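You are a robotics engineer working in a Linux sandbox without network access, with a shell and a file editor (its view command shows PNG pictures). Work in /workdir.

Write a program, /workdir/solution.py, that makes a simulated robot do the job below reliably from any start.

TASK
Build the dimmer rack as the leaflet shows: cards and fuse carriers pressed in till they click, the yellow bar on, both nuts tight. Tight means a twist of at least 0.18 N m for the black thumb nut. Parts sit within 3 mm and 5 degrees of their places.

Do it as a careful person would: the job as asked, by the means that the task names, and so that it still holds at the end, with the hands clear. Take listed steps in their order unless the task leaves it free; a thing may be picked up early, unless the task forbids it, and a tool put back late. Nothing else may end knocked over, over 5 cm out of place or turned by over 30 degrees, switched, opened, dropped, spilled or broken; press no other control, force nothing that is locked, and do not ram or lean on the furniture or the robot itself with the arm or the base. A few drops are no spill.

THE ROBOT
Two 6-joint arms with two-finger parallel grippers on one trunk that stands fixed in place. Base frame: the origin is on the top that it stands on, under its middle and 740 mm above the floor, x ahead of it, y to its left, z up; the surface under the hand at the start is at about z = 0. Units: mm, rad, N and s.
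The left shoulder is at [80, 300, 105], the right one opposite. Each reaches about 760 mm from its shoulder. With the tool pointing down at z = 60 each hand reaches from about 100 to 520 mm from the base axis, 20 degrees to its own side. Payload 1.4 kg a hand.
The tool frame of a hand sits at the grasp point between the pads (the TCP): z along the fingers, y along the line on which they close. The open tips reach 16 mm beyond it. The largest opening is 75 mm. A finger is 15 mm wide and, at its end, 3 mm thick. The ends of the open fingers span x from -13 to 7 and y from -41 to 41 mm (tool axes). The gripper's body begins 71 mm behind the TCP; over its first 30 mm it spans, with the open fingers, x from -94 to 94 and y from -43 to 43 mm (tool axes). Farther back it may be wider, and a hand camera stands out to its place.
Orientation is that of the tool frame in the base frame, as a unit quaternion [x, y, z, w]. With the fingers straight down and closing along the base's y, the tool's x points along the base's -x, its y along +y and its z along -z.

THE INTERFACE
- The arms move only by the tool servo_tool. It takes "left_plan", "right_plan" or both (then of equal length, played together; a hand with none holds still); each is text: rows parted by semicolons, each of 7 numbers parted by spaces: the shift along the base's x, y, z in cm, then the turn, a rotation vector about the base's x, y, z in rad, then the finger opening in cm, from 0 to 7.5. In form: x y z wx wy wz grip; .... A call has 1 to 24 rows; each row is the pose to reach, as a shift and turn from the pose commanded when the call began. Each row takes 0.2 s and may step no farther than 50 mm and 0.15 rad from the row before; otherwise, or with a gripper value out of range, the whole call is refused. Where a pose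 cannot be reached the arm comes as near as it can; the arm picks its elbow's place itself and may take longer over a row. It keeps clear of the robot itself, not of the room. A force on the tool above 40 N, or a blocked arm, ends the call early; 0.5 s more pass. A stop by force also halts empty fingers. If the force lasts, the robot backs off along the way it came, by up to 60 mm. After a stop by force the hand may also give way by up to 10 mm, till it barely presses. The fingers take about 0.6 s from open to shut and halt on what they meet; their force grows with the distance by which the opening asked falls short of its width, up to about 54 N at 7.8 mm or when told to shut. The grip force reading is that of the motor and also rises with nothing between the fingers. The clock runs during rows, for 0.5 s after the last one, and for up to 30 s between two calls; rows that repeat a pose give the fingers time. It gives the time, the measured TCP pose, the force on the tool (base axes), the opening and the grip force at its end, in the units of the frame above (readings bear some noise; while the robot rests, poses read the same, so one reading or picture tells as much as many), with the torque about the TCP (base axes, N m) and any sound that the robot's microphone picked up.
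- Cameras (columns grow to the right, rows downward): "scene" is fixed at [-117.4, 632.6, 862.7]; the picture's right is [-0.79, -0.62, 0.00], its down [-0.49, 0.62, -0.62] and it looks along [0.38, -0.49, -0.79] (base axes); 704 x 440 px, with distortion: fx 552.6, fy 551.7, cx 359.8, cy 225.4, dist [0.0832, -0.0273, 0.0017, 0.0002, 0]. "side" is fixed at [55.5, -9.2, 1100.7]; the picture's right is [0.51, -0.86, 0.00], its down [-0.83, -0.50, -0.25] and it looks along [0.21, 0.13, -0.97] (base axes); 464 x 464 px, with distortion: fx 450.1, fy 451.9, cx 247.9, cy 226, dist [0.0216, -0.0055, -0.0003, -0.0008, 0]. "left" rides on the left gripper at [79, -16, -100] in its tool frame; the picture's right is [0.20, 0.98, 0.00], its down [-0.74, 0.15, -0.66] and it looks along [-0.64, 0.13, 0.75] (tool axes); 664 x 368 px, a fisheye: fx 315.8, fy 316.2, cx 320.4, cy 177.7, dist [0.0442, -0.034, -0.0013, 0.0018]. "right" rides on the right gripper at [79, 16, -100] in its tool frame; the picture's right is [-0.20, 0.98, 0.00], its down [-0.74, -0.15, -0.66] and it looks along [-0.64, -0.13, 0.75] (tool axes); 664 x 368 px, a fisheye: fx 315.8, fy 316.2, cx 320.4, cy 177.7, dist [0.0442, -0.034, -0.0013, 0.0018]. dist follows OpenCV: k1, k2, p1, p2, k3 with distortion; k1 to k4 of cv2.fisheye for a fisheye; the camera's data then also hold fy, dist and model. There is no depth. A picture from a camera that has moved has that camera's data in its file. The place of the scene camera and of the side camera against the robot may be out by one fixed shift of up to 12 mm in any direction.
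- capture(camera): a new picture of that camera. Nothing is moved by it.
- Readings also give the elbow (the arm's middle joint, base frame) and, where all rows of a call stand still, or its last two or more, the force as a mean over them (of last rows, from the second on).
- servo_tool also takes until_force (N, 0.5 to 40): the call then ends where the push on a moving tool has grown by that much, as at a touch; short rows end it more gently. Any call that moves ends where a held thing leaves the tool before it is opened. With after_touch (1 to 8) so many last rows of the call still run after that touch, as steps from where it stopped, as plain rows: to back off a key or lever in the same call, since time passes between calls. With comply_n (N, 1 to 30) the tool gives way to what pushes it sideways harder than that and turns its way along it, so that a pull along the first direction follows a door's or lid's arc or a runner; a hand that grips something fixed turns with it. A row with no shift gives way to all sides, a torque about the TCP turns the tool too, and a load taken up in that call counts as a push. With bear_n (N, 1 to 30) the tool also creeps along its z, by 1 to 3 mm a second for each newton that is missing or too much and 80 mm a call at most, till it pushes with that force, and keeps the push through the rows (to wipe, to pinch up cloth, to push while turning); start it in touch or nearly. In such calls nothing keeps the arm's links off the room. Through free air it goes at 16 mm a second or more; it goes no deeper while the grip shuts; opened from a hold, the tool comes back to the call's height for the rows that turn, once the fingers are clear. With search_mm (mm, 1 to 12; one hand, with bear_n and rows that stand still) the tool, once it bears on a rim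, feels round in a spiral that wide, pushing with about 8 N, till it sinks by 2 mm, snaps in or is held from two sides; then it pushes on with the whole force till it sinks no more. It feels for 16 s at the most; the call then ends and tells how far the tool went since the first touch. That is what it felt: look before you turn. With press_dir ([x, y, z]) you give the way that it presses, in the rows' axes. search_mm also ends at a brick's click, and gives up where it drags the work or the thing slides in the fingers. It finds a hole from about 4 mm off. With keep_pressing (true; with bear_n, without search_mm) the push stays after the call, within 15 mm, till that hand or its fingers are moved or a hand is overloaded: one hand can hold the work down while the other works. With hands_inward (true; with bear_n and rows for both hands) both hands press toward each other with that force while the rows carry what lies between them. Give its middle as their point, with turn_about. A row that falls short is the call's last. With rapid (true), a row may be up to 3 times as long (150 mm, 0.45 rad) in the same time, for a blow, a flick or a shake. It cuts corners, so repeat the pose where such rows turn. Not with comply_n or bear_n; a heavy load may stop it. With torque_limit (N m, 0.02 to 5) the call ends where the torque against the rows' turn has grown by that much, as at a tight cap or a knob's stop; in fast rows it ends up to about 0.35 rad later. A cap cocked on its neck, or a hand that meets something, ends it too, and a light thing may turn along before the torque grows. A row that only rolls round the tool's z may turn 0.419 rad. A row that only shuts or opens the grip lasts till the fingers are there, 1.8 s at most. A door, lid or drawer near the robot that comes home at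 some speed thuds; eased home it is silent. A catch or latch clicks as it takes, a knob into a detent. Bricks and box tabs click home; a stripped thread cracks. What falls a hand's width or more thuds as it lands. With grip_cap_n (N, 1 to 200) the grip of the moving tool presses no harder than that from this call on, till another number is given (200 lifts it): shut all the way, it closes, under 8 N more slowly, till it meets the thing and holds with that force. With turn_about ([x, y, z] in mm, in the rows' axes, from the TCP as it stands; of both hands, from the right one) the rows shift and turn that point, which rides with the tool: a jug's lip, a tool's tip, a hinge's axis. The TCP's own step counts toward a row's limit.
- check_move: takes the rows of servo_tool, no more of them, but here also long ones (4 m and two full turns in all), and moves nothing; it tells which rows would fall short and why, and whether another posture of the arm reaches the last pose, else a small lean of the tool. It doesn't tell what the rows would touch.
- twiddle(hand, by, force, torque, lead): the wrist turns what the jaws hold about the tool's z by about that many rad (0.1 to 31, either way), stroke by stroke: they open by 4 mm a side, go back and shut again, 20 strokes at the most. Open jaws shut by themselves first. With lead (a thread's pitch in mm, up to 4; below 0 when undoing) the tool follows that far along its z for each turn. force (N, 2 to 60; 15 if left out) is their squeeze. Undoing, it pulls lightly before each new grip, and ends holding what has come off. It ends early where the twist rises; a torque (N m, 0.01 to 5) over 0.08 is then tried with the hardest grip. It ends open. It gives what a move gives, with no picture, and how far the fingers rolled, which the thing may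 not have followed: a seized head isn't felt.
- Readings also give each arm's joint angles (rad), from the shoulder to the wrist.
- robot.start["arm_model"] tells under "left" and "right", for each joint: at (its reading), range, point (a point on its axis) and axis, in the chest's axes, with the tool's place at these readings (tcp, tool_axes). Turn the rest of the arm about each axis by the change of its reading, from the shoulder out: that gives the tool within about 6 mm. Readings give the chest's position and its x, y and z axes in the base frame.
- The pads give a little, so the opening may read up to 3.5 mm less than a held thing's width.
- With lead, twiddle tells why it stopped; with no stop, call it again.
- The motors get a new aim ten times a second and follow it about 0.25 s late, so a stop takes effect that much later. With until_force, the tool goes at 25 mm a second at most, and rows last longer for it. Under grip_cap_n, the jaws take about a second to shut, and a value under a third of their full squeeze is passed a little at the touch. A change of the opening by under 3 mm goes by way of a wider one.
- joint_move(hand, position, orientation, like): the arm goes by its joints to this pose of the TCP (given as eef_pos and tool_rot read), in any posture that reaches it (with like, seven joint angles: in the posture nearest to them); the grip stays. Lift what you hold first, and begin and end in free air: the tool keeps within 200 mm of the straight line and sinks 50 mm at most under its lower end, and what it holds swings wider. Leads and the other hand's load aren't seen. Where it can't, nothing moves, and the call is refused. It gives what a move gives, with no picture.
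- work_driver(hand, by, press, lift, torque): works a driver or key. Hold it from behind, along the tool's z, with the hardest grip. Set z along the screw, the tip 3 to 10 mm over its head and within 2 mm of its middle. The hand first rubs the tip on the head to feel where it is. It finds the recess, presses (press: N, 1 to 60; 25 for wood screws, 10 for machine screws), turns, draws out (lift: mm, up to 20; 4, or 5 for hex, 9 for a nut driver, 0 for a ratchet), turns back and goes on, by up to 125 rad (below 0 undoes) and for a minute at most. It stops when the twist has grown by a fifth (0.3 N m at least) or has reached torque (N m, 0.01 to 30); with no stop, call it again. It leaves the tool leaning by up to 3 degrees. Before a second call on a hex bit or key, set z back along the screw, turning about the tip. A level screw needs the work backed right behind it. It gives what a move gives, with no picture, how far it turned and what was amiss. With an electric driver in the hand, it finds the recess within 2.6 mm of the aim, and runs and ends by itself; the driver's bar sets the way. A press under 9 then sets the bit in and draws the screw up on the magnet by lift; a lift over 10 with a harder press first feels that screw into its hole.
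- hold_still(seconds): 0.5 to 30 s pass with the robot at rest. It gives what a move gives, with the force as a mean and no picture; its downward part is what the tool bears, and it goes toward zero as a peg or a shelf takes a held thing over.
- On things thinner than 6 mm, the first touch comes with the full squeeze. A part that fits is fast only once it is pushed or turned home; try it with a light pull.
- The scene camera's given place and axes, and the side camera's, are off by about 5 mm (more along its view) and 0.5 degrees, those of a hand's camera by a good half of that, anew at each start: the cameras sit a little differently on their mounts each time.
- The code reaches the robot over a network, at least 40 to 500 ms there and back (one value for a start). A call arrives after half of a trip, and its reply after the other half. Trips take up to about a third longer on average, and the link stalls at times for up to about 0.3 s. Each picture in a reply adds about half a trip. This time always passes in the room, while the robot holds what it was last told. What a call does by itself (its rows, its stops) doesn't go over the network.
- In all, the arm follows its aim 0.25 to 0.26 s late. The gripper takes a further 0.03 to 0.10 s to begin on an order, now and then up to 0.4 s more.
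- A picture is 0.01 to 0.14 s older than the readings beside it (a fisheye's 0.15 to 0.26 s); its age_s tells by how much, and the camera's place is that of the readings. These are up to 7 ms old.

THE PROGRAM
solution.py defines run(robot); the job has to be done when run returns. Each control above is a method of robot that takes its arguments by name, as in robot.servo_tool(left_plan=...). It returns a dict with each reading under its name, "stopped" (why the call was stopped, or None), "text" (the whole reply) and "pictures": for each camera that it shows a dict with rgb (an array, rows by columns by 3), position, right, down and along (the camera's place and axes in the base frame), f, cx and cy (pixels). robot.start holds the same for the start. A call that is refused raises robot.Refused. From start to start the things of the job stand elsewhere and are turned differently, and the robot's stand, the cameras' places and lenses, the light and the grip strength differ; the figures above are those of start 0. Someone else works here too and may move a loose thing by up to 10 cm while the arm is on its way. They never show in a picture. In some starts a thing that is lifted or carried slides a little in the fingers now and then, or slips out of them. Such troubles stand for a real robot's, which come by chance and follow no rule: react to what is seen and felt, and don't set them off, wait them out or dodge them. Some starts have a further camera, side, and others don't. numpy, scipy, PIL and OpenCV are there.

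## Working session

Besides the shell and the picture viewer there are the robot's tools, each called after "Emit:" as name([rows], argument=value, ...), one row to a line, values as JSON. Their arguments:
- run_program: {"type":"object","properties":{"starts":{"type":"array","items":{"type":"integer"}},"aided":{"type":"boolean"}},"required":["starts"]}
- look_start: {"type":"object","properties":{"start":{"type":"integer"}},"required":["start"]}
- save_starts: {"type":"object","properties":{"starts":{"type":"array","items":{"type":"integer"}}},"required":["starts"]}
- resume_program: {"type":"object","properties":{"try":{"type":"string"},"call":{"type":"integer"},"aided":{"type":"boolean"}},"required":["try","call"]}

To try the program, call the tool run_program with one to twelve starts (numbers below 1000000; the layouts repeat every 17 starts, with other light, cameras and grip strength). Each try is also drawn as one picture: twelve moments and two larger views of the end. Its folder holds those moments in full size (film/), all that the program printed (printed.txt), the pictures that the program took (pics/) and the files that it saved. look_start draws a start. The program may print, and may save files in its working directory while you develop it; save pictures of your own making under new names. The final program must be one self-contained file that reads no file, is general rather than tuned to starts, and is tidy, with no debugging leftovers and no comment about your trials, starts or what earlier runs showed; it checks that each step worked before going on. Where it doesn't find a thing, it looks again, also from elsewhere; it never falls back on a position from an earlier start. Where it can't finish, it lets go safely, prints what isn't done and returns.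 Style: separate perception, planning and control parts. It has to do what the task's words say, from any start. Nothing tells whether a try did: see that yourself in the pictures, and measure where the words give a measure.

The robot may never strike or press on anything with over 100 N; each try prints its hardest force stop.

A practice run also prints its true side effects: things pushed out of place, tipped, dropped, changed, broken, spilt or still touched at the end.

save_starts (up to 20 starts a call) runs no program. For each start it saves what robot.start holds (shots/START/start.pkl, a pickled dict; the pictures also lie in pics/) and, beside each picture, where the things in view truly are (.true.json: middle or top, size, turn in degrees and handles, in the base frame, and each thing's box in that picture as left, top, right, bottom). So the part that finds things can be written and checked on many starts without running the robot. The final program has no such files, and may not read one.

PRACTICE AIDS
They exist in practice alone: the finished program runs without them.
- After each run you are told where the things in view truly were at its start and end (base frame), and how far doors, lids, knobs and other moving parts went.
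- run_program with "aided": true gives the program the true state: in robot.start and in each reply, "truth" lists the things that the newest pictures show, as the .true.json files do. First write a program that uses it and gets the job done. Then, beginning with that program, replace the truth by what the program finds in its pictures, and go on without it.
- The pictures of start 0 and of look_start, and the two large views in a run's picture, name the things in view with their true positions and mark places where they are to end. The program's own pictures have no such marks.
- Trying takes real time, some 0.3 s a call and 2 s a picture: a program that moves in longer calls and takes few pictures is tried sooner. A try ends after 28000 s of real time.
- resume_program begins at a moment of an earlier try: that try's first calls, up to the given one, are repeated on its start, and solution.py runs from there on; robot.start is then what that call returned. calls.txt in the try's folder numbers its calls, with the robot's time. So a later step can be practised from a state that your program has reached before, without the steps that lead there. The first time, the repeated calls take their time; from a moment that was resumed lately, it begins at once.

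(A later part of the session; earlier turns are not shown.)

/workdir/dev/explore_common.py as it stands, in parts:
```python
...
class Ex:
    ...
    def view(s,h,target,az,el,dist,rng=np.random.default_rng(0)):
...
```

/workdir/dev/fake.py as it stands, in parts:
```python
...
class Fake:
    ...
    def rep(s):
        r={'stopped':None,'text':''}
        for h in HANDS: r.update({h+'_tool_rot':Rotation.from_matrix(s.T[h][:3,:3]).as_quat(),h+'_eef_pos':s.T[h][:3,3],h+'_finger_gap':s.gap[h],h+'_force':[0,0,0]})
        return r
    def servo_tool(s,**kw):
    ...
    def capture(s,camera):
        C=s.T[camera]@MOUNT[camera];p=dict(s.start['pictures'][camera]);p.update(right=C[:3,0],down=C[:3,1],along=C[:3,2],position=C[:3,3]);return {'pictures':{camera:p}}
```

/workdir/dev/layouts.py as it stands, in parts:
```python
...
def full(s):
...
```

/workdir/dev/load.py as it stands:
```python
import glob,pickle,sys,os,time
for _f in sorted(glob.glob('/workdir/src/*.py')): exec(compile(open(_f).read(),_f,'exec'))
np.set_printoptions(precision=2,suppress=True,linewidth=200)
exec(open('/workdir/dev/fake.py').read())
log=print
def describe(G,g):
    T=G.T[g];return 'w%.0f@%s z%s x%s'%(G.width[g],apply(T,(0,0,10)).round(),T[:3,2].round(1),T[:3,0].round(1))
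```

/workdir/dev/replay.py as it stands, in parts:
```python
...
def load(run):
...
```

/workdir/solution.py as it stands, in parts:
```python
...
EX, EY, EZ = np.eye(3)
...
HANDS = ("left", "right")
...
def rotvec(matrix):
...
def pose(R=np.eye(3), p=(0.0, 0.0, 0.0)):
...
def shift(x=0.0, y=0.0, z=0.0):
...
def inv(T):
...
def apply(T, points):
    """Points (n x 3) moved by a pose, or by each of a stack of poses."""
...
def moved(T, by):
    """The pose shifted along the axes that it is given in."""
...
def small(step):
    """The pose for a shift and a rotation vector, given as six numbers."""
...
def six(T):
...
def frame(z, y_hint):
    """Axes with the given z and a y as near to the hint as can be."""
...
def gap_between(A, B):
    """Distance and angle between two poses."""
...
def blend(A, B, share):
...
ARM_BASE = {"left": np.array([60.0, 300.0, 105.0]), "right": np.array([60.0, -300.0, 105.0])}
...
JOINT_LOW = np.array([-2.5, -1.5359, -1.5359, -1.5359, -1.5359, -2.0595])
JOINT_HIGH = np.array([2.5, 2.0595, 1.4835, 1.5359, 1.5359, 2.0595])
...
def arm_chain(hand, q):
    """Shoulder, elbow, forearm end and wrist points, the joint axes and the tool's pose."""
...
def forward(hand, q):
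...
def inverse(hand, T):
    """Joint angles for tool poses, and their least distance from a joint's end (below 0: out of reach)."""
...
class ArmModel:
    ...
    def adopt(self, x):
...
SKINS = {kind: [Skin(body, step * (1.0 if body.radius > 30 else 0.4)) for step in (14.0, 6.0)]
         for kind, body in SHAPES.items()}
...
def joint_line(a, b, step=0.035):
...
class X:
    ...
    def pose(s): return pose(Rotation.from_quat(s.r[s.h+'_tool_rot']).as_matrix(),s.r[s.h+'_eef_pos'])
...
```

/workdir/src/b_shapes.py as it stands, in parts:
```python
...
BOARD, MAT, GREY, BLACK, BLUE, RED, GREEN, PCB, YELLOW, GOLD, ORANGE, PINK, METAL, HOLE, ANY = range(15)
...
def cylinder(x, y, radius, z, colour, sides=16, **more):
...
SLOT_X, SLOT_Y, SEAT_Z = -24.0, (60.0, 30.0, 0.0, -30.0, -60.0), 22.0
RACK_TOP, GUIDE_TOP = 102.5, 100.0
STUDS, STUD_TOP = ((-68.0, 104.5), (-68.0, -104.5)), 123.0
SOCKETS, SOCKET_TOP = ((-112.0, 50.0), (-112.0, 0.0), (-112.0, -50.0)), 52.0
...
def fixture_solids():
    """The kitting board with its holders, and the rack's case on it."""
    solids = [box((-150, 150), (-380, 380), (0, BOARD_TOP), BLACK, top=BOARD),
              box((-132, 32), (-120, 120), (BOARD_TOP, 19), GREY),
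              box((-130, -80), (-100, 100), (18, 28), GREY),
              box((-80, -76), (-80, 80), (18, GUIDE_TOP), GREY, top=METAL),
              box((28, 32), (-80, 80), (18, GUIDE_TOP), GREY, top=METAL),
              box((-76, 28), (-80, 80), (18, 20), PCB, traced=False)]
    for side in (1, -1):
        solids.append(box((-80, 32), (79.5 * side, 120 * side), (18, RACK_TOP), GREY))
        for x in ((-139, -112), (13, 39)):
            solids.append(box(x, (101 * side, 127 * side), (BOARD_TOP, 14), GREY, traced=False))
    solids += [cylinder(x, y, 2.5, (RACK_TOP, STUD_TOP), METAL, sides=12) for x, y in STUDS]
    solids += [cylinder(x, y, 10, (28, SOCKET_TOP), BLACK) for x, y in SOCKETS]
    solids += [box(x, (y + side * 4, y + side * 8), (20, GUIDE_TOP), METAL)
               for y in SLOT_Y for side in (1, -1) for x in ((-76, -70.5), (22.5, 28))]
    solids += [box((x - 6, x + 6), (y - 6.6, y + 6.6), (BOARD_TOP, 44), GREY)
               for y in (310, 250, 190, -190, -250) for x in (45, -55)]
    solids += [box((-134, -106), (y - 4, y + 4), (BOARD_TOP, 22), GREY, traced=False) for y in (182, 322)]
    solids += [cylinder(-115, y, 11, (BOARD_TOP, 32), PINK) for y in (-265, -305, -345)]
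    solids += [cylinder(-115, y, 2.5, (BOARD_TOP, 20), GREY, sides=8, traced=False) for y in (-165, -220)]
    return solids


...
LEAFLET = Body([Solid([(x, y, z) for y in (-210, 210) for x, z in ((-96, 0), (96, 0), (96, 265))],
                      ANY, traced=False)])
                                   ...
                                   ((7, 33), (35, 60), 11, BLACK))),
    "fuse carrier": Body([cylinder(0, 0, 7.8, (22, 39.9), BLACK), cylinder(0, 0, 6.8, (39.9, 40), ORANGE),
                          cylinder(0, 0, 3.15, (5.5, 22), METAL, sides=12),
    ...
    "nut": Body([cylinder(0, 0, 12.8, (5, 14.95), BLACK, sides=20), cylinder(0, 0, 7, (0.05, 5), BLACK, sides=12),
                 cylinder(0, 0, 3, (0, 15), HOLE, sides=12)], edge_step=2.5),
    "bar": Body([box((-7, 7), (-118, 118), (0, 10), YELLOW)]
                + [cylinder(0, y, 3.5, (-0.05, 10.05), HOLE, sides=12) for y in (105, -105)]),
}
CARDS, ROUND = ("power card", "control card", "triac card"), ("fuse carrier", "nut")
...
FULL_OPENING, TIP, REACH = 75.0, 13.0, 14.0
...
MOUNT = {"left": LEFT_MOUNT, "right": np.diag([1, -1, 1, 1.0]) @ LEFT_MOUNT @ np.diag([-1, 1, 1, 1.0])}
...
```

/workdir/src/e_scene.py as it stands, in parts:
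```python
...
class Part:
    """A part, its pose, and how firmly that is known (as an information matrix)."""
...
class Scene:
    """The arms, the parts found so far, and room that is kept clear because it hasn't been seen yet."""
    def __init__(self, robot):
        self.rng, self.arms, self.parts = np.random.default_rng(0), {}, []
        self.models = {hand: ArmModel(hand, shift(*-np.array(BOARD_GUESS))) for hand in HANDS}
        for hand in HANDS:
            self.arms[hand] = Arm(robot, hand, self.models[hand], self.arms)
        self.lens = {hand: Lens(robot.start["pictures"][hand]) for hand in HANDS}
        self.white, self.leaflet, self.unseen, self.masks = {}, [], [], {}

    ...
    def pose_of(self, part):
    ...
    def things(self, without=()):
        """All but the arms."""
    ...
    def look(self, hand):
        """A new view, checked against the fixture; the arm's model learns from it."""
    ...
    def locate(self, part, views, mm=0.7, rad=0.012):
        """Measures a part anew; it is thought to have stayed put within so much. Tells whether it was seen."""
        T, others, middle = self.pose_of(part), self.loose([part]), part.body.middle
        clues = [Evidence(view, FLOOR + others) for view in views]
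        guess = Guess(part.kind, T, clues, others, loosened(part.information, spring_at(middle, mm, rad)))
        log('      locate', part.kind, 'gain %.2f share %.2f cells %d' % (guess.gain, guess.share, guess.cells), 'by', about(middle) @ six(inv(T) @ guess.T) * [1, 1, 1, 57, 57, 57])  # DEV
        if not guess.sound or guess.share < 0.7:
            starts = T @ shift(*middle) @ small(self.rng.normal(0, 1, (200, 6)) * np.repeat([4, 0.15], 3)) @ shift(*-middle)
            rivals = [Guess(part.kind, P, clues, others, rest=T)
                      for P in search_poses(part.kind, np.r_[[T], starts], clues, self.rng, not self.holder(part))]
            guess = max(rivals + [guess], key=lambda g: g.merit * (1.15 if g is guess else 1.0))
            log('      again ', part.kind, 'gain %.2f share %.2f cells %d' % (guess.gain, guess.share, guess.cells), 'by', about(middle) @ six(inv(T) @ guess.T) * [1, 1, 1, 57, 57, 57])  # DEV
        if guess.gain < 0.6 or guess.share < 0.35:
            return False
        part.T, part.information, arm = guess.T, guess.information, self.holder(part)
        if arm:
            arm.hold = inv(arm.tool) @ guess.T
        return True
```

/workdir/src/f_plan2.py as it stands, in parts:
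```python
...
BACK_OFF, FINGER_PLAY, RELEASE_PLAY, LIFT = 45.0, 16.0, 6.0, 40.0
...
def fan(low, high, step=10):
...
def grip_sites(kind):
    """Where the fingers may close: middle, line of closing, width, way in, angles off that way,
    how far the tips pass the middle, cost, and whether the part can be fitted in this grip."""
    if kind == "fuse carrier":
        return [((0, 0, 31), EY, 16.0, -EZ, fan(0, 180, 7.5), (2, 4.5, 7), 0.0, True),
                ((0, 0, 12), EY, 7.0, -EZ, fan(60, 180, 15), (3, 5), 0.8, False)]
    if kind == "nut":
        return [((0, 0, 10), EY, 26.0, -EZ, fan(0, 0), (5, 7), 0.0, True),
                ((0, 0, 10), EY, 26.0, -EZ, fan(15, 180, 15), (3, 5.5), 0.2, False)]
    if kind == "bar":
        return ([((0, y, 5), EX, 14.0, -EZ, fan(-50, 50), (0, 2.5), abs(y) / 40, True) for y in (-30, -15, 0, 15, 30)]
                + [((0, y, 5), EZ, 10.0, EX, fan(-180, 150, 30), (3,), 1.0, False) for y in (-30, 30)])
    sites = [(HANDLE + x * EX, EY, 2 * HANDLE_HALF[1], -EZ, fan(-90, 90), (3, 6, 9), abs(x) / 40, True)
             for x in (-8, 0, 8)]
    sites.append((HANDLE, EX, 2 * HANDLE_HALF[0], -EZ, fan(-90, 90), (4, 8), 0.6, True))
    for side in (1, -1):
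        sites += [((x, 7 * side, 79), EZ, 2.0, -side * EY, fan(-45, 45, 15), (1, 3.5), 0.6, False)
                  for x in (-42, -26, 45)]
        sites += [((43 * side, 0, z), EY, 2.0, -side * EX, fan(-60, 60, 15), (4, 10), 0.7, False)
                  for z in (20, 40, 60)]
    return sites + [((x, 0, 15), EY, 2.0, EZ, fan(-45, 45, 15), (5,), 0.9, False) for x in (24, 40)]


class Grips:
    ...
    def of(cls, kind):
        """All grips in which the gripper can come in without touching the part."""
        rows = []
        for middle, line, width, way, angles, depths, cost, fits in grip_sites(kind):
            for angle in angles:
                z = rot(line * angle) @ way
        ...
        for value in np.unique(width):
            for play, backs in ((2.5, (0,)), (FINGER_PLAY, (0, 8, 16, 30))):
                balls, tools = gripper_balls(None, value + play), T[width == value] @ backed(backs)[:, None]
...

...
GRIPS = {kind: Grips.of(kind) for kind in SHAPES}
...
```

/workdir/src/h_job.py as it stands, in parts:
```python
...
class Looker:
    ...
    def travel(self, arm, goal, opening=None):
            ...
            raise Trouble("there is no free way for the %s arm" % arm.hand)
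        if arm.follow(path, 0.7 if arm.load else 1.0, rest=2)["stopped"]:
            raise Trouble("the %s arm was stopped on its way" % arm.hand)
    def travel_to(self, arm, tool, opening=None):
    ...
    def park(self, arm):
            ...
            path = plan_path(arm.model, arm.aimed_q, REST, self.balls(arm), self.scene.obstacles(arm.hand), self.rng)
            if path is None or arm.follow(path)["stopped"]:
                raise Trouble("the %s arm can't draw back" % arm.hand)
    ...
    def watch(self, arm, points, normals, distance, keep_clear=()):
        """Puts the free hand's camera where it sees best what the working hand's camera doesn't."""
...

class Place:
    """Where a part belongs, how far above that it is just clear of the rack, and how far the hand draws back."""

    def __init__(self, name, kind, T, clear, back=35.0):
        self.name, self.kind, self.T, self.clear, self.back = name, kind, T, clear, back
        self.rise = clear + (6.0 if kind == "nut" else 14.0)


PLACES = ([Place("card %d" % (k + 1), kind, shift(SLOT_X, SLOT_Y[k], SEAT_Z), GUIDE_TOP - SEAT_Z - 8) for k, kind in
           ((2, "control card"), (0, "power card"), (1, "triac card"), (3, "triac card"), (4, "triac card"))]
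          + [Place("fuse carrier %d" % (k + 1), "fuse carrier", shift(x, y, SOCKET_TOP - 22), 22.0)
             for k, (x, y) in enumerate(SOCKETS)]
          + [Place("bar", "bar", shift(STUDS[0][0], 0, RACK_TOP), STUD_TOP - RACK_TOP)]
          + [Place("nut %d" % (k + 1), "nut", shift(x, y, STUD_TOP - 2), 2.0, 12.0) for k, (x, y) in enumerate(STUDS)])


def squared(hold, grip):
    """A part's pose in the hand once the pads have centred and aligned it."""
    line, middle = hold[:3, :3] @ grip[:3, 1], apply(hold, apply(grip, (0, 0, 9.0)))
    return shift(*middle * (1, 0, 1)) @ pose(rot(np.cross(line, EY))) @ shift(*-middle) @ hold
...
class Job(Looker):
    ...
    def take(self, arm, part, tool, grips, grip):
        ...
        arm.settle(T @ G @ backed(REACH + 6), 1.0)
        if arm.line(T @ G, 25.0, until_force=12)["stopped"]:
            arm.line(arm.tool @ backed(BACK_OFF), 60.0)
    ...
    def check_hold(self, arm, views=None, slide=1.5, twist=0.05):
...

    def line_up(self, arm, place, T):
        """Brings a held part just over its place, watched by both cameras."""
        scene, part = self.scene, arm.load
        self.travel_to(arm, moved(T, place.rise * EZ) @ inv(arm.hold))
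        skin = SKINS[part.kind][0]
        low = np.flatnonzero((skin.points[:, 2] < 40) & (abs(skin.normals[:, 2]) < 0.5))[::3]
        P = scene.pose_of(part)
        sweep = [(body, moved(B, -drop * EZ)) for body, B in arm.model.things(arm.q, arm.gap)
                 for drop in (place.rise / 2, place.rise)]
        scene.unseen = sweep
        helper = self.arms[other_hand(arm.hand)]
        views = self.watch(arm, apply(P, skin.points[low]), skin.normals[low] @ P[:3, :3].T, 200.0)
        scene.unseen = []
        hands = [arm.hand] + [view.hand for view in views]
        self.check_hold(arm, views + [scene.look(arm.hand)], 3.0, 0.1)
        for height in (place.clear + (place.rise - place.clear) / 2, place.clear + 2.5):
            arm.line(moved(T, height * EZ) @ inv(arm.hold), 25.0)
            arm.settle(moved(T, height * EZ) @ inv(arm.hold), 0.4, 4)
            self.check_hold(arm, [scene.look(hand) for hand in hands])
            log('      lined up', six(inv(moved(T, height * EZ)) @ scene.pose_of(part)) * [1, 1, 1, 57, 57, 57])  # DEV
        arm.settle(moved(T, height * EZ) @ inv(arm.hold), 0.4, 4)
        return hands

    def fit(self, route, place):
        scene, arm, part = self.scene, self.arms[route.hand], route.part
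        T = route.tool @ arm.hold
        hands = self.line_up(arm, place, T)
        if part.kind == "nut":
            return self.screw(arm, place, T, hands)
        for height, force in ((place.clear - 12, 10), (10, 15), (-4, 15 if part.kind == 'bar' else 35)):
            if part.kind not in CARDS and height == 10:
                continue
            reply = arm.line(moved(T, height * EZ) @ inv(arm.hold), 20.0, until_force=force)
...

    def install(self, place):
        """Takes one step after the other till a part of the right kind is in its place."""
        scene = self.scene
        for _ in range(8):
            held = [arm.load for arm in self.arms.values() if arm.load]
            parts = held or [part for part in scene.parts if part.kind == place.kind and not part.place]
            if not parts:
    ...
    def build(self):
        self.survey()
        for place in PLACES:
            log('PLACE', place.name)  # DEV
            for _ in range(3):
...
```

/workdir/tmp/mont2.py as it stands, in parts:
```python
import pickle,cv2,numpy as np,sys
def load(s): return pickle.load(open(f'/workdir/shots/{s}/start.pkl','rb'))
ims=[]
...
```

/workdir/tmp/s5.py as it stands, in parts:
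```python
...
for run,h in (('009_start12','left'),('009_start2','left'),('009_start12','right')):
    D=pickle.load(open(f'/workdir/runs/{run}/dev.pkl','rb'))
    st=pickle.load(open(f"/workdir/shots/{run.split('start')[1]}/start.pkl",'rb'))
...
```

```bash
cd /workdir
cat > src/g_control.py <<'EOF'


# =====================================================================================
# Control: rows for the arms, in true poses
# =====================================================================================

ROW_MM, ROW_RAD, ROWS_A_CALL = 44.0, 0.13, 24
STIFFNESS = np.array([80.0, 80.0, 80.0, 10.0, 10.0, 10.0])
STICTION = np.radians([0.25, 0.4, 0.45, -0.45, 0.45, 0.45])


class Trouble(Exception):
    """A step has not worked; the job looks again and tries anew."""


class Lost(Trouble):
    """A part isn't where it was."""

    def __init__(self, part):
        super().__init__("the %s isn't where it was" % part.kind)
        self.part = part


class Arm:
    """One arm: its last readings, what it was told last, and what it holds."""

    def __init__(self, robot, hand, model, arms):
        self.robot, self.hand, self.model, self.arms = robot, hand, model, arms
        self.opening, self.offsets, self.clicks = FULL_OPENING, [np.zeros(3)], 0
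        self.load = self.hold = self.held_by = None
        self.take(robot.start)
        self.aim = self.read

    def take(self, reply):
        R = Rotation.from_quat(reply[self.hand + "_tool_rot"]).as_matrix()
        self.raw, self.gap = pose(R, reply[self.hand + "_eef_pos"]), reply[self.hand + "_finger_gap"]
        self.force = np.array(reply.get(self.hand + "_mean force", reply[self.hand + "_force"]))
        self.torque = np.array(reply[self.hand + "_ft_torque"])

    @property
    def read(self):
        return moved(self.raw, -np.mean(self.offsets[-4:], axis=0))

    @property
    def q(self):
        return inverse(self.hand, self.read)[0]

    @property
    def tool(self):
        return self.model.tool(self.q)

    @property
    def aimed_q(self):
        return inverse(self.hand, self.aim)[0]

    @property
    def aimed_tool(self):
        return self.model.tool(self.aimed_q)

    def picture(self):
        """Takes a picture; the camera's place in it is a finer reading of the hand than the usual one."""
        picture = self.robot.capture(camera=self.hand)["pictures"][self.hand]
        axes = Rotation.from_matrix(np.array([picture[key] for key in ("right", "down", "along")]).T).as_matrix()
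        read = pose(axes, picture["position"]) @ inv(MOUNT[self.hand])
        offset = self.raw[:3, 3] - read[:3, 3]
        if np.linalg.norm(offset) < 4:
            self.offsets.append(offset)
        self.raw = moved(read, np.mean(self.offsets[-4:], axis=0))
        return picture

    def send(self, rows, **options):
        """Plays rows of joint readings. Gives the reason why the arm was stopped, or None."""
        for first in range(0, len(rows), ROWS_A_CALL):
            poses = forward(self.hand, np.array(rows[first:first + ROWS_A_CALL]))
            numbers = np.c_[(poses[:, :3, 3] - self.aim[:3, 3]) / 10, rotvec(poses[:, :3, :3] @ self.aim[:3, :3].T),
                            np.full(len(poses), self.opening / 10)]
            plan = ";".join(" ".join("%.4f" % value for value in row) for row in numbers)
            reply = self.robot.servo_tool(**{self.hand + "_plan": plan}, **options)
            for arm in self.arms.values():
                arm.take(reply)
            self.clicks += any(sound in str(reply.get("heard")) for sound in ("snap", "click"))
            self.aim = self.read if reply["stopped"] else poses[-1]
            if reply["stopped"]:
                return reply["stopped"]
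        return None

    def follow(self, path, pace=1.0, rest=1, **options):
        """Goes through joint readings, easing in and out; pace is a share of the highest usual speed."""
        path = np.concatenate([joint_line(a, b, 0.01) for a, b in zip(np.r_[[self.aimed_q], path], path)])
        poses = forward(self.hand, path)
        distance, angle = gap_between(poses[:-1], poses[1:])
        way = np.r_[0, np.cumsum(np.maximum(distance / ROW_MM, angle / ROW_RAD) / pace + 1e-9)]
        count = int(way[-1]) + 2
        steps = np.minimum(np.minimum(np.arange(count), np.arange(count)[::-1]) + 1, 2.0)
        marks = np.r_[np.cumsum(steps) / steps.sum(), np.ones(rest)] * way[-1]
        return self.send(np.stack([np.interp(marks, way, q) for q in path.T], 1), **options)

    def joints(self, poses):
        q, margin = self.model.joints(poses)
        if np.min(margin) < -0.02:
            raise Trouble("the %s hand can't reach that far" % self.hand)
        return np.clip(q, JOINT_LOW + 0.004, JOINT_HIGH - 0.004)

    def line(self, T, speed=100.0, **options):
        """Takes the tool straight to a true pose, at so many mm a second."""
        return self.follow(self.joints(blend(self.aimed_tool, T, np.linspace(0, 1, 9)[1:])),
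                           0.2 * speed / ROW_MM, **options)

    def settle(self, T, tolerance=1.0, tries=3):
        """Makes up for the joints' friction till the tool rests at a true pose, or touches something."""
        for _ in range(tries):
            distance, angle = gap_between(self.tool, T)
            log('         settle', self.tool[:3, 3] - T[:3, 3])  # DEV
            if distance < tolerance and angle < 0.012 * tolerance or np.linalg.norm(self.force) > 3.5:
                break
            self.aim = self.read
            self.line(T, 40.0)

    def centre(self, T):
        """Goes to a true pose nearby and shakes the joints' friction off, so that they rest where they are told to."""
        q, start = self.joints(T), self.aimed_q
        steps = int(np.abs(q - start).max() / 0.02) + 1
        rows = np.r_[np.linspace(start, q, steps + 1)[1:], q + np.outer(1.7 * (-0.8) ** np.arange(8), STICTION), [q]]
        self.send(np.clip(rows, JOINT_LOW + 0.004, JOINT_HIGH - 0.004))
        log('         centre', self.tool[:3, 3] - T[:3, 3], np.degrees(rotvec(self.tool[:3, :3] @ T[:3, :3].T)))  # DEV
        if np.linalg.norm(self.force) < 3.5:
            self.aim = blend(self.aim, self.read, 0.7)

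    def push(self, force):
        """Bears straight down on what the fingertips touch, by straining each joint just as much as that takes."""
        points, axes, tool = arm_chain(self.hand, self.q)
        pivots = np.r_[[ARM_BASE[self.hand]], points, points[3:]]
        strain_ = (np.cross(apply(tool, 9.0 * EZ) - pivots, -force / 1000 * EZ) * axes).sum(axis=1) / STIFFNESS
        q = np.clip(self.q + strain_, JOINT_LOW + 0.004, JOINT_HIGH - 0.004)
        return self.follow([q], 0.2, rest=3)

    def grip(self, opening, **options):
        self.opening = float(np.clip(opening, 0, FULL_OPENING))
        return self.send([self.aimed_q] * 2, **options)
EOF
python3 - <<'EOF'
p='/workdir/src/h_job.py';s=open(p).read()
s=s.replace('rest=2)["stopped"]:','rest=2):').replace('arm.follow(path)["stopped"]','arm.follow(path)').replace('until_force=12)["stopped"]:','until_force=12):')
a=s.index('class Place:');b=s.index('def squared(')
s=s[:a]+'''class Place:
    """Where a part belongs. Above that: where it meets the rim of its hole, and where it rests before it is pressed
    or screwed home. Also how far the hand draws back from it."""

    def __init__(self, name, kind, T, rim, rest, back=35.0):
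        self.name, self.kind, self.T, self.rim, self.rest, self.back = name, kind, T, rim, rest, back
        self.rise = rim + (9.0 if kind == "nut" else 14.0)


PLACES = ([Place("card %d" % (k + 1), kind, shift(SLOT_X, SLOT_Y[k], SEAT_Z), GUIDE_TOP - SEAT_Z - 8, 6.5) for k, kind in
           ((2, "control card"), (0, "power card"), (1, "triac card"), (3, "triac card"), (4, "triac card"))]
          + [Place("fuse carrier %d" % (k + 1), "fuse carrier", shift(x, y, SOCKET_TOP - 22), 22.0, 6.5)
             for k, (x, y) in enumerate(SOCKETS)]
          + [Place("bar", "bar", shift(STUDS[0][0], 0, RACK_TOP), STUD_TOP - RACK_TOP, 0.0)]
          + [Place("nut %d" % (k + 1), "nut", shift(x, y, RACK_TOP + 10.5), STUD_TOP - RACK_TOP - 10.5, 6.0, 14.0)
             for k, (x, y) in enumerate(STUDS)])


'''+s[b:]
a=s.index('    def line_up(');b=s.index('    def install(')
s=s[:a]+'''    def line_up(self, arm, place, T):
        """Brings a held part over its place and the other hand's camera to it. Gives the hands that watch."""
        scene, part = self.scene, arm.load
        self.travel_to(arm, moved(T, place.rise * EZ) @ inv(arm.hold))
        skin = SKINS[part.kind][0]
        low = np.flatnonzero((skin.points[:, 2] < 40) & (abs(skin.normals[:, 2]) < 0.5))[::3]
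        P = scene.pose_of(part)
        scene.unseen = [(body, moved(B, -drop * EZ)) for body, B in arm.model.things(arm.q, arm.gap)
                        for drop in (place.rise / 2, place.rise)]
        views = self.watch(arm, apply(P, skin.points[low]), skin.normals[low] @ P[:3, :3].T, 200.0)
        scene.unseen = []
        self.check_hold(arm, views + [scene.look(arm.hand)], 3.0, 0.1)
        return [arm.hand] + [view.hand for view in views]

    def hover(self, arm, T, hands):
        """Holds a part still at a pose, as the cameras see it."""
        for _ in range(3):
            arm.centre(T @ inv(arm.hold))
            self.check_hold(arm, [self.scene.look(hand) for hand in hands], 1.0, 0.03)
            off = apply(inv(T) @ self.scene.pose_of(arm.load), arm.load.body.corners) - arm.load.body.corners
            log('      hover', six(inv(T) @ self.scene.pose_of(arm.load)) * [1, 1, 1, 57, 57, 57])  # DEV
            if np.abs(off).max() < 1.8:
                break

    def fit(self, route, place):
        scene, arm, part = self.scene, self.arms[route.hand], route.part
        T = route.tool @ arm.hold
        hands = self.line_up(arm, place, T)
        self.hover(arm, moved(T, (place.rim + 5) * EZ), hands)
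        self.experiment(arm, place, T, hands)

'''+s[b:]
s=s.replace("        for _ in range(8):\n            held =","        for _ in range(8):\n            checkpoint(self, place)  # DEV\n            held =")
open(p,'w').write(s)
p='/workdir/src/e_scene.py';s=open(p).read()
s=s.replace('''        if guess.gain < 0.6 or guess.share < 0.35:
            return False
''','''        if guess.gain < 0.4 or guess.share < 0.35:
            return False
        if part.kind in ROUND:
            guess.T = pose(frame(guess.T[:3, 2], T[:3, 1]), guess.T[:3, 3])
''')
open(p,'w').write(s)
p='/workdir/src/f_plan2.py';s=open(p).read()
s=s.replace("for play, backs in ((2.5, (0,)), (FINGER_PLAY, (0, 8, 16, 30))):","for play, backs in ((2.5, (-3, 0)), (FINGER_PLAY, (-3, 0, 8, 16, 30))):")
s=s.replace("fan(-90, 90), (3, 6, 9), abs(x) / 40, True)","fan(-90, 90), (2, 4, 6, 9), abs(x) / 40, True)").replace("fan(-90, 90), (4, 8), 0.6, True))","fan(-90, 90), (3, 6, 9), 0.6, True))")
s=s.replace('''        return [((0, 0, 10), EY, 26.0, -EZ, fan(0, 0), (5, 7), 0.0, True),
                ((0, 0, 10), EY, 26.0, -EZ, fan(15, 180, 15), (3, 5.5), 0.2, False)]''','''        return [((0, 0, 10), EY, 26.0, -EZ, fan(0, 15, 7.5), (4, 6), 0.0, True),
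                ((0, 0, 10), EY, 26.0, -EZ, fan(30, 180, 15), (3, 5.5), 0.2, False)]''')
open(p,'w').write(s)
p='/workdir/src/b_shapes.py';s=open(p).read()
s=s.replace("cylinder(0, 0, 6.8, (39.9, 40), ORANGE)","cylinder(0, 0, 6.4, (39.9, 40), ORANGE)").replace("for y in (105, -105)]","for _, y in STUDS]").replace("cylinder(x, y, 2.5, (RACK_TOP, STUD_TOP)","cylinder(x, y, 2.8, (RACK_TOP, STUD_TOP)").replace("cylinder(0, 0, 3, (0, 15), HOLE","cylinder(0, 0, 3.3, (0, 15), HOLE").replace("cylinder(x, y, 10, (28, SOCKET_TOP)","cylinder(x, y, 10.2, (28, SOCKET_TOP)")
open(p,'w').write(s)
EOF
cat > dev/hooks.py <<'EOF'
# ---- development only: logs everything to files
import pickle,traceback,sys,time,base64,zlib
np.set_printoptions(precision=2,suppress=True,linewidth=200)
DEV=dict(views=[],calls=[],log=open('dev.txt','w'),n=0,scene=None,truth=None,t0=time.time(),points={})
RESUME=globals().get('RESUME');SUBSETS=globals().get('SUBSETS',{})
def log(*a):
    print('[%d c%d v%d cpu%.0f]'%(time.time()-DEV['t0'],DEV['n'],len(DEV['views']),time.process_time()),*a,file=DEV['log'],flush=True)
def true_of(word,near=None):
    return [(t['centre'],t.get('yaw'),t.get('tilt')) for t in DEV['truth'] or [] if word in t['name']]
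class Spy:
    def __init__(s,r): s._r=r;s.start=dict(r.start);s.Refused=r.Refused;DEV['truth']=r.start.get('truth')
    def __getattr__(s,name):
        def f(**kw):
            try: rep=getattr(s._r,name)(**kw)
            except s.Refused as e:
                log('REFUSED',name,str(e)[:300]);raise
            DEV['n']+=1
            if rep.get('truth'): DEV['truth']=rep['truth']
            DEV['calls'].append((name,kw,{k:v for k,v in rep.items() if k not in('pictures','text')}))
            if name!='capture':
                h=kw.get('hand') or('left' if 'left_plan' in kw else 'right')
                odd={k:v for k,v in rep.items() if not k.startswith(('left_','right_','chest','stop')) and k not in('pictures','text','truth','time') and 'joints allow' not in k}
                log('   ',name,h,{k:(v.count(';')+1 if k.endswith('plan') else v) for k,v in kw.items()},'t',rep.get('time'),'F',rep.get(h+'_mean force',rep.get(h+'_force')),'Mz',rep.get(h+'_ft_torque')[2],'gap',rep.get(h+'_finger_gap'),rep.get(h+'_finger_force'),rep['stopped'] or '',odd or '')
            return rep
        return f
_snap=Scene.snap
def snap(self,hand):
    DEV['scene']=self;v=_snap(self,hand);v.number=len(DEV['views']);v.truth=DEV['truth']
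    v.parts=[(p.kind,self.pose_of(p)) for p in self.parts];v.call=DEV['n'];DEV['views'].append(v);return v
Scene.snap=snap
def state(sc):
    return dict(models={h:dict(x=m.x,stand=m.stand,sightings=list(m.sightings),finger_sighting=m.finger_sighting) for h,m in sc.models.items()},leaflet=[T for _,T in sc.leaflet],white=dict(sc.white),
        parts=[{k:(v and v.name if k=='place' else v) for k,v in vars(p).items() if k!='body'} for p in sc.parts],lens=DEV['lens'],rng=sc.rng.bit_generator.state,
        arms={h:{k:(v and sc.parts.index(v) if k=='load' else list(v) if k=='offsets' else v) for k,v in vars(a).items() if k not in('robot','model','arms')} for h,a in sc.arms.items()})
def restore(sc,S):
    for h,m in sc.models.items():
        d=S['models'][h];m.stand=d['stand'];m.sightings=list(d['sightings']);m.finger_sighting=d['finger_sighting'];m.adopt(d['x'])
    sc.leaflet=[(LEAFLET,T) for T in S['leaflet']];sc.white=S['white'];sc.parts=[];sc.rng.bit_generator.state=S['rng']
    for d in S['parts']:
        p=Part(d['kind'],d['T'],d['information']);vars(p).update(d);p.place=next((q for q in PLACES if q.name==d['place']),None);sc.parts.append(p)
    for h,a in sc.arms.items():
        vars(a).update(S['arms'][h]);a.load=None if a.load is None else sc.parts[a.load]
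def checkpoint(job,place):
    DEV['points'][DEV['n']]=dict(state(job.scene),place=place.name);log('CHECKPOINT',place.name)
def dump():
    sc=DEV['scene']
    if sc is None: return
    pickle.dump(dict(state(sc),views=[dict(rgb=v.rgb,hand=v.hand,stances=v.stances,camera=v.camera,white=v.white,sighting=v.sighting,truth=v.truth,parts=v.parts,call=v.call) for v in DEV['views']],calls=DEV['calls'],points=DEV['points']),open('dev.pkl','wb'))
_run=run
def run(robot):
    spy=Spy(robot)
    if RESUME:
        S=pickle.loads(zlib.decompress(base64.b64decode(RESUME)));DEV['n']=S['n']
        spy.start['pictures']={h:dict(p,rgb=np.zeros((368,664,3))) for h,p in S['lens'].items()}
        def survey(self):
            restore(self.scene,S);DEV['scene']=self.scene
        Job.survey=survey
        del PLACES_TO_DO[:[p.name for p in PLACES_TO_DO].index(S['place'])]
        if S.get('only'): PLACES_TO_DO[:]=[p for p in PLACES_TO_DO if any(w in p.name for w in S['only'])]
    else:
        key=tuple(round(v) for v in robot.start['pictures']['scene']['position'])
        if key in SUBSETS: PLACES_TO_DO[:]=[p for w in SUBSETS[key] for p in PLACES if w in p.name]
    DEV['lens']={h:{k:spy.start['pictures'][h][k] for k in('f','fy','cx','cy','dist')} for h in HANDS}
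    try: _run(spy)
    except Exception: log(traceback.format_exc());print(traceback.format_exc()[-300:])
    dump();print('calls',DEV['n'],'views',len(DEV['views']),'cpu %.0f'%time.process_time(),'real %.0f'%(time.time()-DEV['t0']))
PLACES_TO_DO=list(PLACES)
def describe(G,g):
    T=G.T[g];return 'w%.0f@%s z%s x%s'%(G.width[g],apply(T,(0,0,10)).round(),T[:3,2].round(1),T[:3,0].round(1))
EOF
cat > dev/build.py <<'EOF'
# build.py [hooks] [extra ...] [START=word,word ...] [RUN@CALL[=word,word]]
import glob,sys,pickle,base64,zlib
src=''.join(open(f).read() for f in sorted(glob.glob('/workdir/src/*.py')))
if len(sys.argv)==1: src=''.join(l for l in src.splitlines(True) if '# DEV' not in l)
subsets={}
for a in sys.argv[1:]:
    if '@' in a:
        a,_,only=a.partition('=');run,n=a.split('@');S=pickle.load(open(f'/workdir/runs/{run}/dev.pkl','rb'))['points'][int(n)];S['n']=int(n);S['only']=only and only.split(',')
        src+='\nRESUME=%r\n'%base64.b64encode(zlib.compress(pickle.dumps(S)))
    elif '=' in a:
        s,w=a.split('=');st=pickle.load(open(f'/workdir/shots/{s}/start.pkl','rb'));subsets[tuple(round(v) for v in st['pictures']['scene']['position'])]=w.split(',')
if subsets: src+='\nSUBSETS=%r\n'%subsets
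if 'hooks' in sys.argv: src=src.replace('for place in PLACES:\n            log(','for place in PLACES_TO_DO:\n            log(')
for a in sys.argv[1:]:
    if '@' not in a and '=' not in a: src+='\n\n'+open(f'/workdir/dev/{a}.py').read()
open('/workdir/solution.py','w').write(src)
compile(src,'solution.py','exec');print(len(src.splitlines()),'lines')
EOF
sed -i "s/h+'_force':\[0,0,0\]/h+'_force':[0,0,0],h+'_ft_torque':[0,0,0]/" dev/fake.py
cat > dev/ex6.py <<'EOF'
def wiggle(arm,T,heights,radii,per=6,yaw=0.,tilt=0.):
    k=np.arange(len(heights));a=2*math.pi*k/per+np.random.uniform(0,6.3)
    st=np.c_[radii*np.cos(a),radii*np.sin(a),heights,0*a,0*a,yaw*radii*np.sin(a*.62+1)]
    return arm.send(arm.joints(T@small(st)@inv(arm.hold)))
def experiment(self,arm,place,T,hands):
    sc,part=self.scene,arm.load;rng=np.random.default_rng(5);checkpoint(self,place)
    rel=lambda:six(inv(T)@sc.pose_of(part))*[1,1,1,57,57,57]-[0,0,place.rim,0,0,0]
    yaw=1/104 if part.kind=='bar' else 0
    log('EX tool z',arm.tool[:3,2],arm.q)
    for trial in range(18):
        mode=trial%6;R=moved(T,place.rim*EZ)
        if mode==0: arm.line(moved(R,-5*EZ)@inv(arm.hold),8.)
        elif mode==5:
            arm.line(moved(R,-1*EZ)@inv(arm.hold),8.);log('EX   touch',rel())
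            if arm.send([arm.aimed_q]*2,search_mm=4,bear_n=4,press_dir=[0,0,-1]) is None: arm.aim=arm.read
        else:
            depth,rad={1:(4,2.5),2:(4,5),3:(6,4),4:(2.5,4)}[mode]
            h=np.interp(np.arange(24),[0,3,12,23],[3,0,-depth*.7,-depth]);r=np.interp(np.arange(24),[0,3,16,19,23],[1.5,2,rad,rad,0.5])
            wiggle(arm,R,h,r,yaw=yaw)
        log('EX mode',mode,'at',rel(),'F',arm.force)
        arm.line(moved(R,-6*EZ)@inv(arm.hold),10.)
        log('EX      then',rel(),'F',arm.force,[t for t in true_of(part.kind.split()[0]) if t[0][2]>45])
        arm.line(moved(R,7*EZ)@inv(arm.hold),15.)
        self.hover(arm,moved(R,5*EZ),hands)
    raise SystemError('done')
Job.experiment=experiment
EOF
python3 dev/build.py hooks ex6 2=nut 12=bar 19=fuse 7=nut 9=bar; python3 - <<'EOF'
exec(open('/workdir/dev/load.py').read())
print({k:len(g.T) for k,g in GRIPS.items()})
EOF
```

```text
2103 lines
{'power card': 410, 'control card': 288, 'triac card': 407, 'fuse carrier': 171, 'nut': 56, 'bar': 206}
```

Emit:
run_program(starts=[2,12,19,7,9], aided=true)

```text
start 2: the program ran to its end; ended at 508 s after 214 calls; force stops 0; side effects: rack nut1 is still touched; picture: runs/017_start2/film.png
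truly, at the start (base frame, mm): locking bar middle [255.0, 267.0, 23.0], turned -90.0 degrees; power card middle [216.0, 77.0, 31.0], turned -22.0 degrees; triac card middle [407.0, 346.0, 37.0], turned -85.0 degrees; control card middle [207.0, -129.0, 18.0], turned 16.0 degrees; triac card middle [472.0, -183.0, 20.0], turned -164.0 degrees; triac card middle [516.0, 230.0, 19.0], turned 129.0 degrees; fuse carrier middle [285.0, -377.0, 20.0], turned 73.0 degrees; fuse carrier middle [290.0, -426.0, 20.0], turned 15.0 degrees; fuse carrier middle [341.0, -385.0, 20.0], turned -118.0 degrees; black thumb nut middle [454.0, 105.0, 16.0], turned -25.0 degrees; black thumb nut middle [287.0, -139.0, 16.0], turned 27.0 degrees; dimmer rack case middle [325.0, 15.0, 66.0], turned -90.0 degrees; rack kitting board middle [375.0, 15.0, 22.0], turned -90.0 degrees; leaflet middle [668.0, 88.0, 133.0], turned -86.0 degrees; scrap tray middle [245.0, 695.0, 13.0], turned -92.0 degrees
truly, at the end (base frame, mm): locking bar middle [255.0, 267.0, 23.0], turned -90.0 degrees; power card middle [214.0, 78.0, 30.0], turned -21.0 degrees; triac card middle [407.0, 346.0, 37.0], turned -84.0 degrees; control card middle [207.0, -130.0, 18.0], turned 16.0 degrees; triac card middle [473.0, -183.0, 20.0], turned -164.0 degrees; triac card middle [516.0, 230.0, 19.0], turned 139.0 degrees; fuse carrier middle [285.0, -377.0, 20.0], turned 73.0 degrees; fuse carrier middle [290.0, -426.0, 20.0], turned 15.0 degrees; fuse carrier middle [341.0, -385.0, 20.0], turned -118.0 degrees; black thumb nut middle [306.0, 120.0, 135.0], turned -16.0 degrees; black thumb nut middle [287.0, -139.0, 16.0], turned 27.0 degrees; dimmer rack case middle [325.0, 15.0, 66.0], turned -90.0 degrees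; rack kitting board middle [375.0, 15.0, 22.0], turned -90.0 degrees; leaflet middle [668.0, 88.0, 133.0], turned -86.0 degrees
, in install
    return self.fit(route, place)
           ~~~~~~~~^^^^^^^^^^^^^^
  File "solution.py", line 1949, in fit
    self.experiment(arm, place, T, hands)
    ~~~~~~~~~~~~~~~^^^^^^^^^^^^^^^^^^^^^^
  File "solution.py", line 2102, in experiment
    raise SystemError('done')
SystemError: done

calls 214 views 81 cpu 50 real 858

start 12: the program ran to its end; ended at 565 s after 233 calls; force stops 0; side effects: rack bar is still touched; picture: runs/017_start12/film.png
truly, at the start (base frame, mm): locking bar middle [255.0, 267.0, 23.0], turned -90.0 degrees; power card middle [370.0, 264.0, 60.0], turned -90.0 degrees; triac card middle [478.0, 283.0, 20.0], turned 116.0 degrees; control card middle [472.0, -180.0, 16.0], turned -160.0 degrees; triac card middle [125.0, -65.0, 12.0], turned -179.0 degrees; triac card middle [333.0, 410.0, 17.0], turned -76.0 degrees; fuse carrier middle [248.0, -413.0, 20.0], turned 162.0 degrees; fuse carrier middle [330.0, -216.0, 28.0], turned -139.0 degrees; fuse carrier middle [365.0, -133.0, 28.0], turned 110.0 degrees; black thumb nut middle [159.0, -250.0, 8.0], turned -143.0 degrees; black thumb nut middle [401.0, -342.0, 16.0], turned 81.0 degrees; dimmer rack case middle [325.0, 15.0, 66.0], turned -90.0 degrees; rack kitting board middle [375.0, 15.0, 22.0], turned -90.0 degrees; leaflet middle [667.0, 21.0, 133.0], turned -88.0 degrees; scrap tray middle [245.0, 695.0, 13.0], turned -92.0 degrees
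truly, at the end (base frame, mm): locking bar middle [306.0, 14.0, 114.0], turned -90.0 degrees; power card middle [370.0, 264.0, 60.0], turned -90.0 degrees; triac card middle [478.0, 283.0, 20.0], turned 116.0 degrees; control card middle [472.0, -180.0, 16.0], turned -160.0 degrees; triac card middle [125.0, -65.0, 12.0], turned -179.0 degrees; triac card middle [332.0, 411.0, 17.0], turned -75.0 degrees; fuse carrier middle [248.0, -413.0, 20.0], turned 162.0 degrees; fuse carrier middle [330.0, -216.0, 28.0], turned -139.0 degrees; fuse carrier middle [365.0, -133.0, 28.0], turned 110.0 degrees; black thumb nut middle [159.0, -250.0, 8.0], turned -143.0 degrees; black thumb nut middle [401.0, -342.0, 16.0], turned 81.0 degrees; dimmer rack case middle [325.0, 15.0, 66.0], turned -90.0 degrees; rack kitting board middle [375.0, 15.0, 22.0], turned -90.0 degrees; leaflet middle [667.0, 21.0, 133.0], turned -88.0 degrees
, in install
    return self.fit(route, place)
           ~~~~~~~~^^^^^^^^^^^^^^
  File "solution.py", line 1949, in fit
    self.experiment(arm, place, T, hands)
    ~~~~~~~~~~~~~~~^^^^^^^^^^^^^^^^^^^^^^
  File "solution.py", line 2102, in experiment
    raise SystemError('done')
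SystemError: done

calls 233 views 98 cpu 49 real 855

start 19: the program ran to its end; ended at 447 s after 208 calls; force stops 0; side effects: rack fuse1 is still touched; picture: runs/017_start19/film.png
truly, at the start (base frame, mm): locking bar middle [255.0, 267.0, 23.0], turned -90.0 degrees; power card middle [216.0, 77.0, 31.0], turned -22.0 degrees; triac card middle [407.0, 346.0, 37.0], turned -85.0 degrees; control card middle [207.0, -129.0, 18.0], turned 16.0 degrees; triac card middle [472.0, -183.0, 20.0], turned -164.0 degrees; triac card middle [516.0, 230.0, 19.0], turned 129.0 degrees; fuse carrier middle [285.0, -377.0, 20.0], turned 73.0 degrees; fuse carrier middle [290.0, -426.0, 20.0], turned 15.0 degrees; fuse carrier middle [341.0, -385.0, 20.0], turned -118.0 degrees; black thumb nut middle [454.0, 105.0, 16.0], turned -25.0 degrees; black thumb nut middle [287.0, -139.0, 16.0], turned 27.0 degrees; dimmer rack case middle [325.0, 15.0, 66.0], turned -90.0 degrees; rack kitting board middle [375.0, 15.0, 22.0], turned -90.0 degrees; leaflet middle [668.0, 88.0, 133.0], turned -86.0 degrees; scrap tray middle [245.0, 695.0, 13.0], turned -92.0 degrees
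truly, at the end (base frame, mm): locking bar middle [255.0, 267.0, 23.0], turned -90.0 degrees; power card middle [215.0, 78.0, 30.0], turned -21.0 degrees; triac card middle [407.0, 346.0, 37.0], turned -84.0 degrees; control card middle [207.0, -130.0, 18.0], turned 16.0 degrees; triac card middle [473.0, -183.0, 20.0], turned -164.0 degrees; triac card middle [516.0, 230.0, 19.0], turned 136.0 degrees; fuse carrier middle [261.0, 15.0, 75.0], turned 76.0 degrees; fuse carrier middle [290.0, -426.0, 20.0], turned 15.0 degrees; black thumb nut middle [454.0, 105.0, 16.0], turned -25.0 degrees; black thumb nut middle [287.0, -139.0, 16.0], turned 27.0 degrees; dimmer rack case middle [325.0, 15.0, 66.0], turned -90.0 degrees; rack kitting board middle [375.0, 15.0, 22.0], turned -90.0 degrees; leaflet middle [668.0, 88.0, 133.0], turned -86.0 degrees
, in install
    return self.fit(route, place)
           ~~~~~~~~^^^^^^^^^^^^^^
  File "solution.py", line 1949, in fit
    self.experiment(arm, place, T, hands)
    ~~~~~~~~~~~~~~~^^^^^^^^^^^^^^^^^^^^^^
  File "solution.py", line 2102, in experiment
    raise SystemError('done')
SystemError: done

calls 208 views 68 cpu 56 real 752

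start 7: the program ran to its end; ended at 494 s after 221 calls; force stops 0; side effects: rack nut2 is still touched; picture: runs/017_start7/film.png
truly, at the start (base frame, mm): locking bar middle [255.0, 367.0, 23.0], turned -89.0 degrees; power card middle [224.0, 210.0, 25.0], turned -5.0 degrees; triac card middle [370.0, 424.0, 60.0], turned -90.0 degrees; control card middle [441.0, -203.0, 16.0], turned -93.0 degrees; triac card middle [173.0, -58.0, 15.0], turned -21.0 degrees; triac card middle [498.0, 114.0, 19.0], turned 91.0 degrees; fuse carrier middle [320.0, -171.0, 28.0], turned 17.0 degrees; fuse carrier middle [461.0, -75.0, 28.0], turned -77.0 degrees; fuse carrier middle [375.0, -250.0, 28.0], turned -112.0 degrees; black thumb nut middle [320.0, -229.0, 16.0], turned -55.0 degrees; black thumb nut middle [314.0, -47.0, 16.0], turned 68.0 degrees; dimmer rack case middle [325.0, 115.0, 66.0], turned -90.0 degrees; rack kitting board middle [375.0, 115.0, 22.0], turned -90.0 degrees; leaflet middle [641.0, 69.0, 133.0], turned -90.0 degrees
truly, at the end (base frame, mm): locking bar middle [255.0, 367.0, 23.0], turned -89.0 degrees; power card middle [224.0, 210.0, 25.0], turned -5.0 degrees; triac card middle [370.0, 424.0, 60.0], turned -90.0 degrees; control card middle [441.0, -203.0, 16.0], turned -93.0 degrees; triac card middle [173.0, -58.0, 15.0], turned -21.0 degrees; triac card middle [498.0, 114.0, 19.0], turned 91.0 degrees; fuse carrier middle [320.0, -171.0, 28.0], turned 17.0 degrees; fuse carrier middle [461.0, -75.0, 28.0], turned -77.0 degrees; fuse carrier middle [375.0, -250.0, 28.0], turned -112.0 degrees; black thumb nut middle [320.0, -229.0, 16.0], turned -55.0 degrees; black thumb nut middle [301.0, 220.0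, 138.0], turned 119.0 degrees; dimmer rack case middle [325.0, 115.0, 66.0], turned -90.0 degrees; rack kitting board middle [375.0, 115.0, 22.0], turned -90.0 degrees; leaflet middle [641.0, 69.0, 133.0], turned -90.0 degrees
, in install
    return self.fit(route, place)
           ~~~~~~~~^^^^^^^^^^^^^^
  File "solution.py", line 1949, in fit
    self.experiment(arm, place, T, hands)
    ~~~~~~~~~~~~~~~^^^^^^^^^^^^^^^^^^^^^^
  File "solution.py", line 2102, in experiment
    raise SystemError('done')
SystemError: done

calls 221 views 90 cpu 50 real 818

start 9: the program ran to its end; ended at 516 s after 248 calls; force stops 0; side effects: rack bar is still touched; picture: runs/017_start9/film.png
truly, at the start (base frame, mm): locking bar middle [255.0, 167.0, 23.0], turned -90.0 degrees; power card middle [127.0, 129.0, 12.0], turned -129.0 degrees; triac card middle [354.0, 228.0, 40.0], turned -165.0 degrees; control card middle [451.0, -331.0, 35.0], turned 15.0 degrees; triac card middle [228.0, -184.0, 35.0], turned 46.0 degrees; triac card middle [238.0, -37.0, 39.0], turned 3.0 degrees; fuse carrier middle [298.0, -332.0, 28.0], turned 89.0 degrees; fuse carrier middle [361.0, -428.0, 28.0], turned -138.0 degrees; fuse carrier middle [402.0, -264.0, 28.0], turned -166.0 degrees; black thumb nut middle [422.0, -410.0, 16.0], turned -120.0 degrees; black thumb nut middle [471.0, -139.0, 16.0], turned 24.0 degrees; dimmer rack case middle [325.0, -85.0, 66.0], turned -90.0 degrees; rack kitting board middle [375.0, -85.0, 22.0], turned -90.0 degrees; leaflet middle [658.0, -115.0, 133.0], turned -85.0 degrees; scrap tray middle [245.0, 595.0, 13.0], turned -92.0 degrees; red thumb nut middle [375.0, 672.0, 83.0], turned -90.0 degrees
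truly, at the end (base frame, mm): locking bar middle [309.0, -84.0, 129.0], turned -90.0 degrees; power card middle [127.0, 129.0, 12.0], turned -129.0 degrees; triac card middle [354.0, 228.0, 40.0], turned -165.0 degrees; control card middle [452.0, -330.0, 34.0], turned 14.0 degrees; triac card middle [227.0, -186.0, 34.0], turned 46.0 degrees; triac card middle [238.0, -36.0, 39.0], turned 4.0 degrees; fuse carrier middle [298.0, -331.0, 28.0], turned 89.0 degrees; fuse carrier middle [361.0, -428.0, 28.0], turned -138.0 degrees; fuse carrier middle [402.0, -264.0, 28.0], turned -166.0 degrees; black thumb nut middle [422.0, -410.0, 16.0], turned -121.0 degrees; black thumb nut middle [471.0, -139.0, 16.0], turned 24.0 degrees; dimmer rack case middle [326.0, -85.0, 66.0], turned -90.0 degrees; rack kitting board middle [375.0, -85.0, 22.0], turned -90.0 degrees; leaflet middle [658.0, -115.0, 133.0], turned -85.0 degrees
, in install
    return self.fit(route, place)
           ~~~~~~~~^^^^^^^^^^^^^^
  File "solution.py", line 1949, in fit
    self.experiment(arm, place, T, hands)
    ~~~~~~~~~~~~~~~^^^^^^^^^^^^^^^^^^^^^^
  File "solution.py", line 2102, in experiment
    raise SystemError('done')
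SystemError: done

calls 248 views 104 cpu 51 real 864
```

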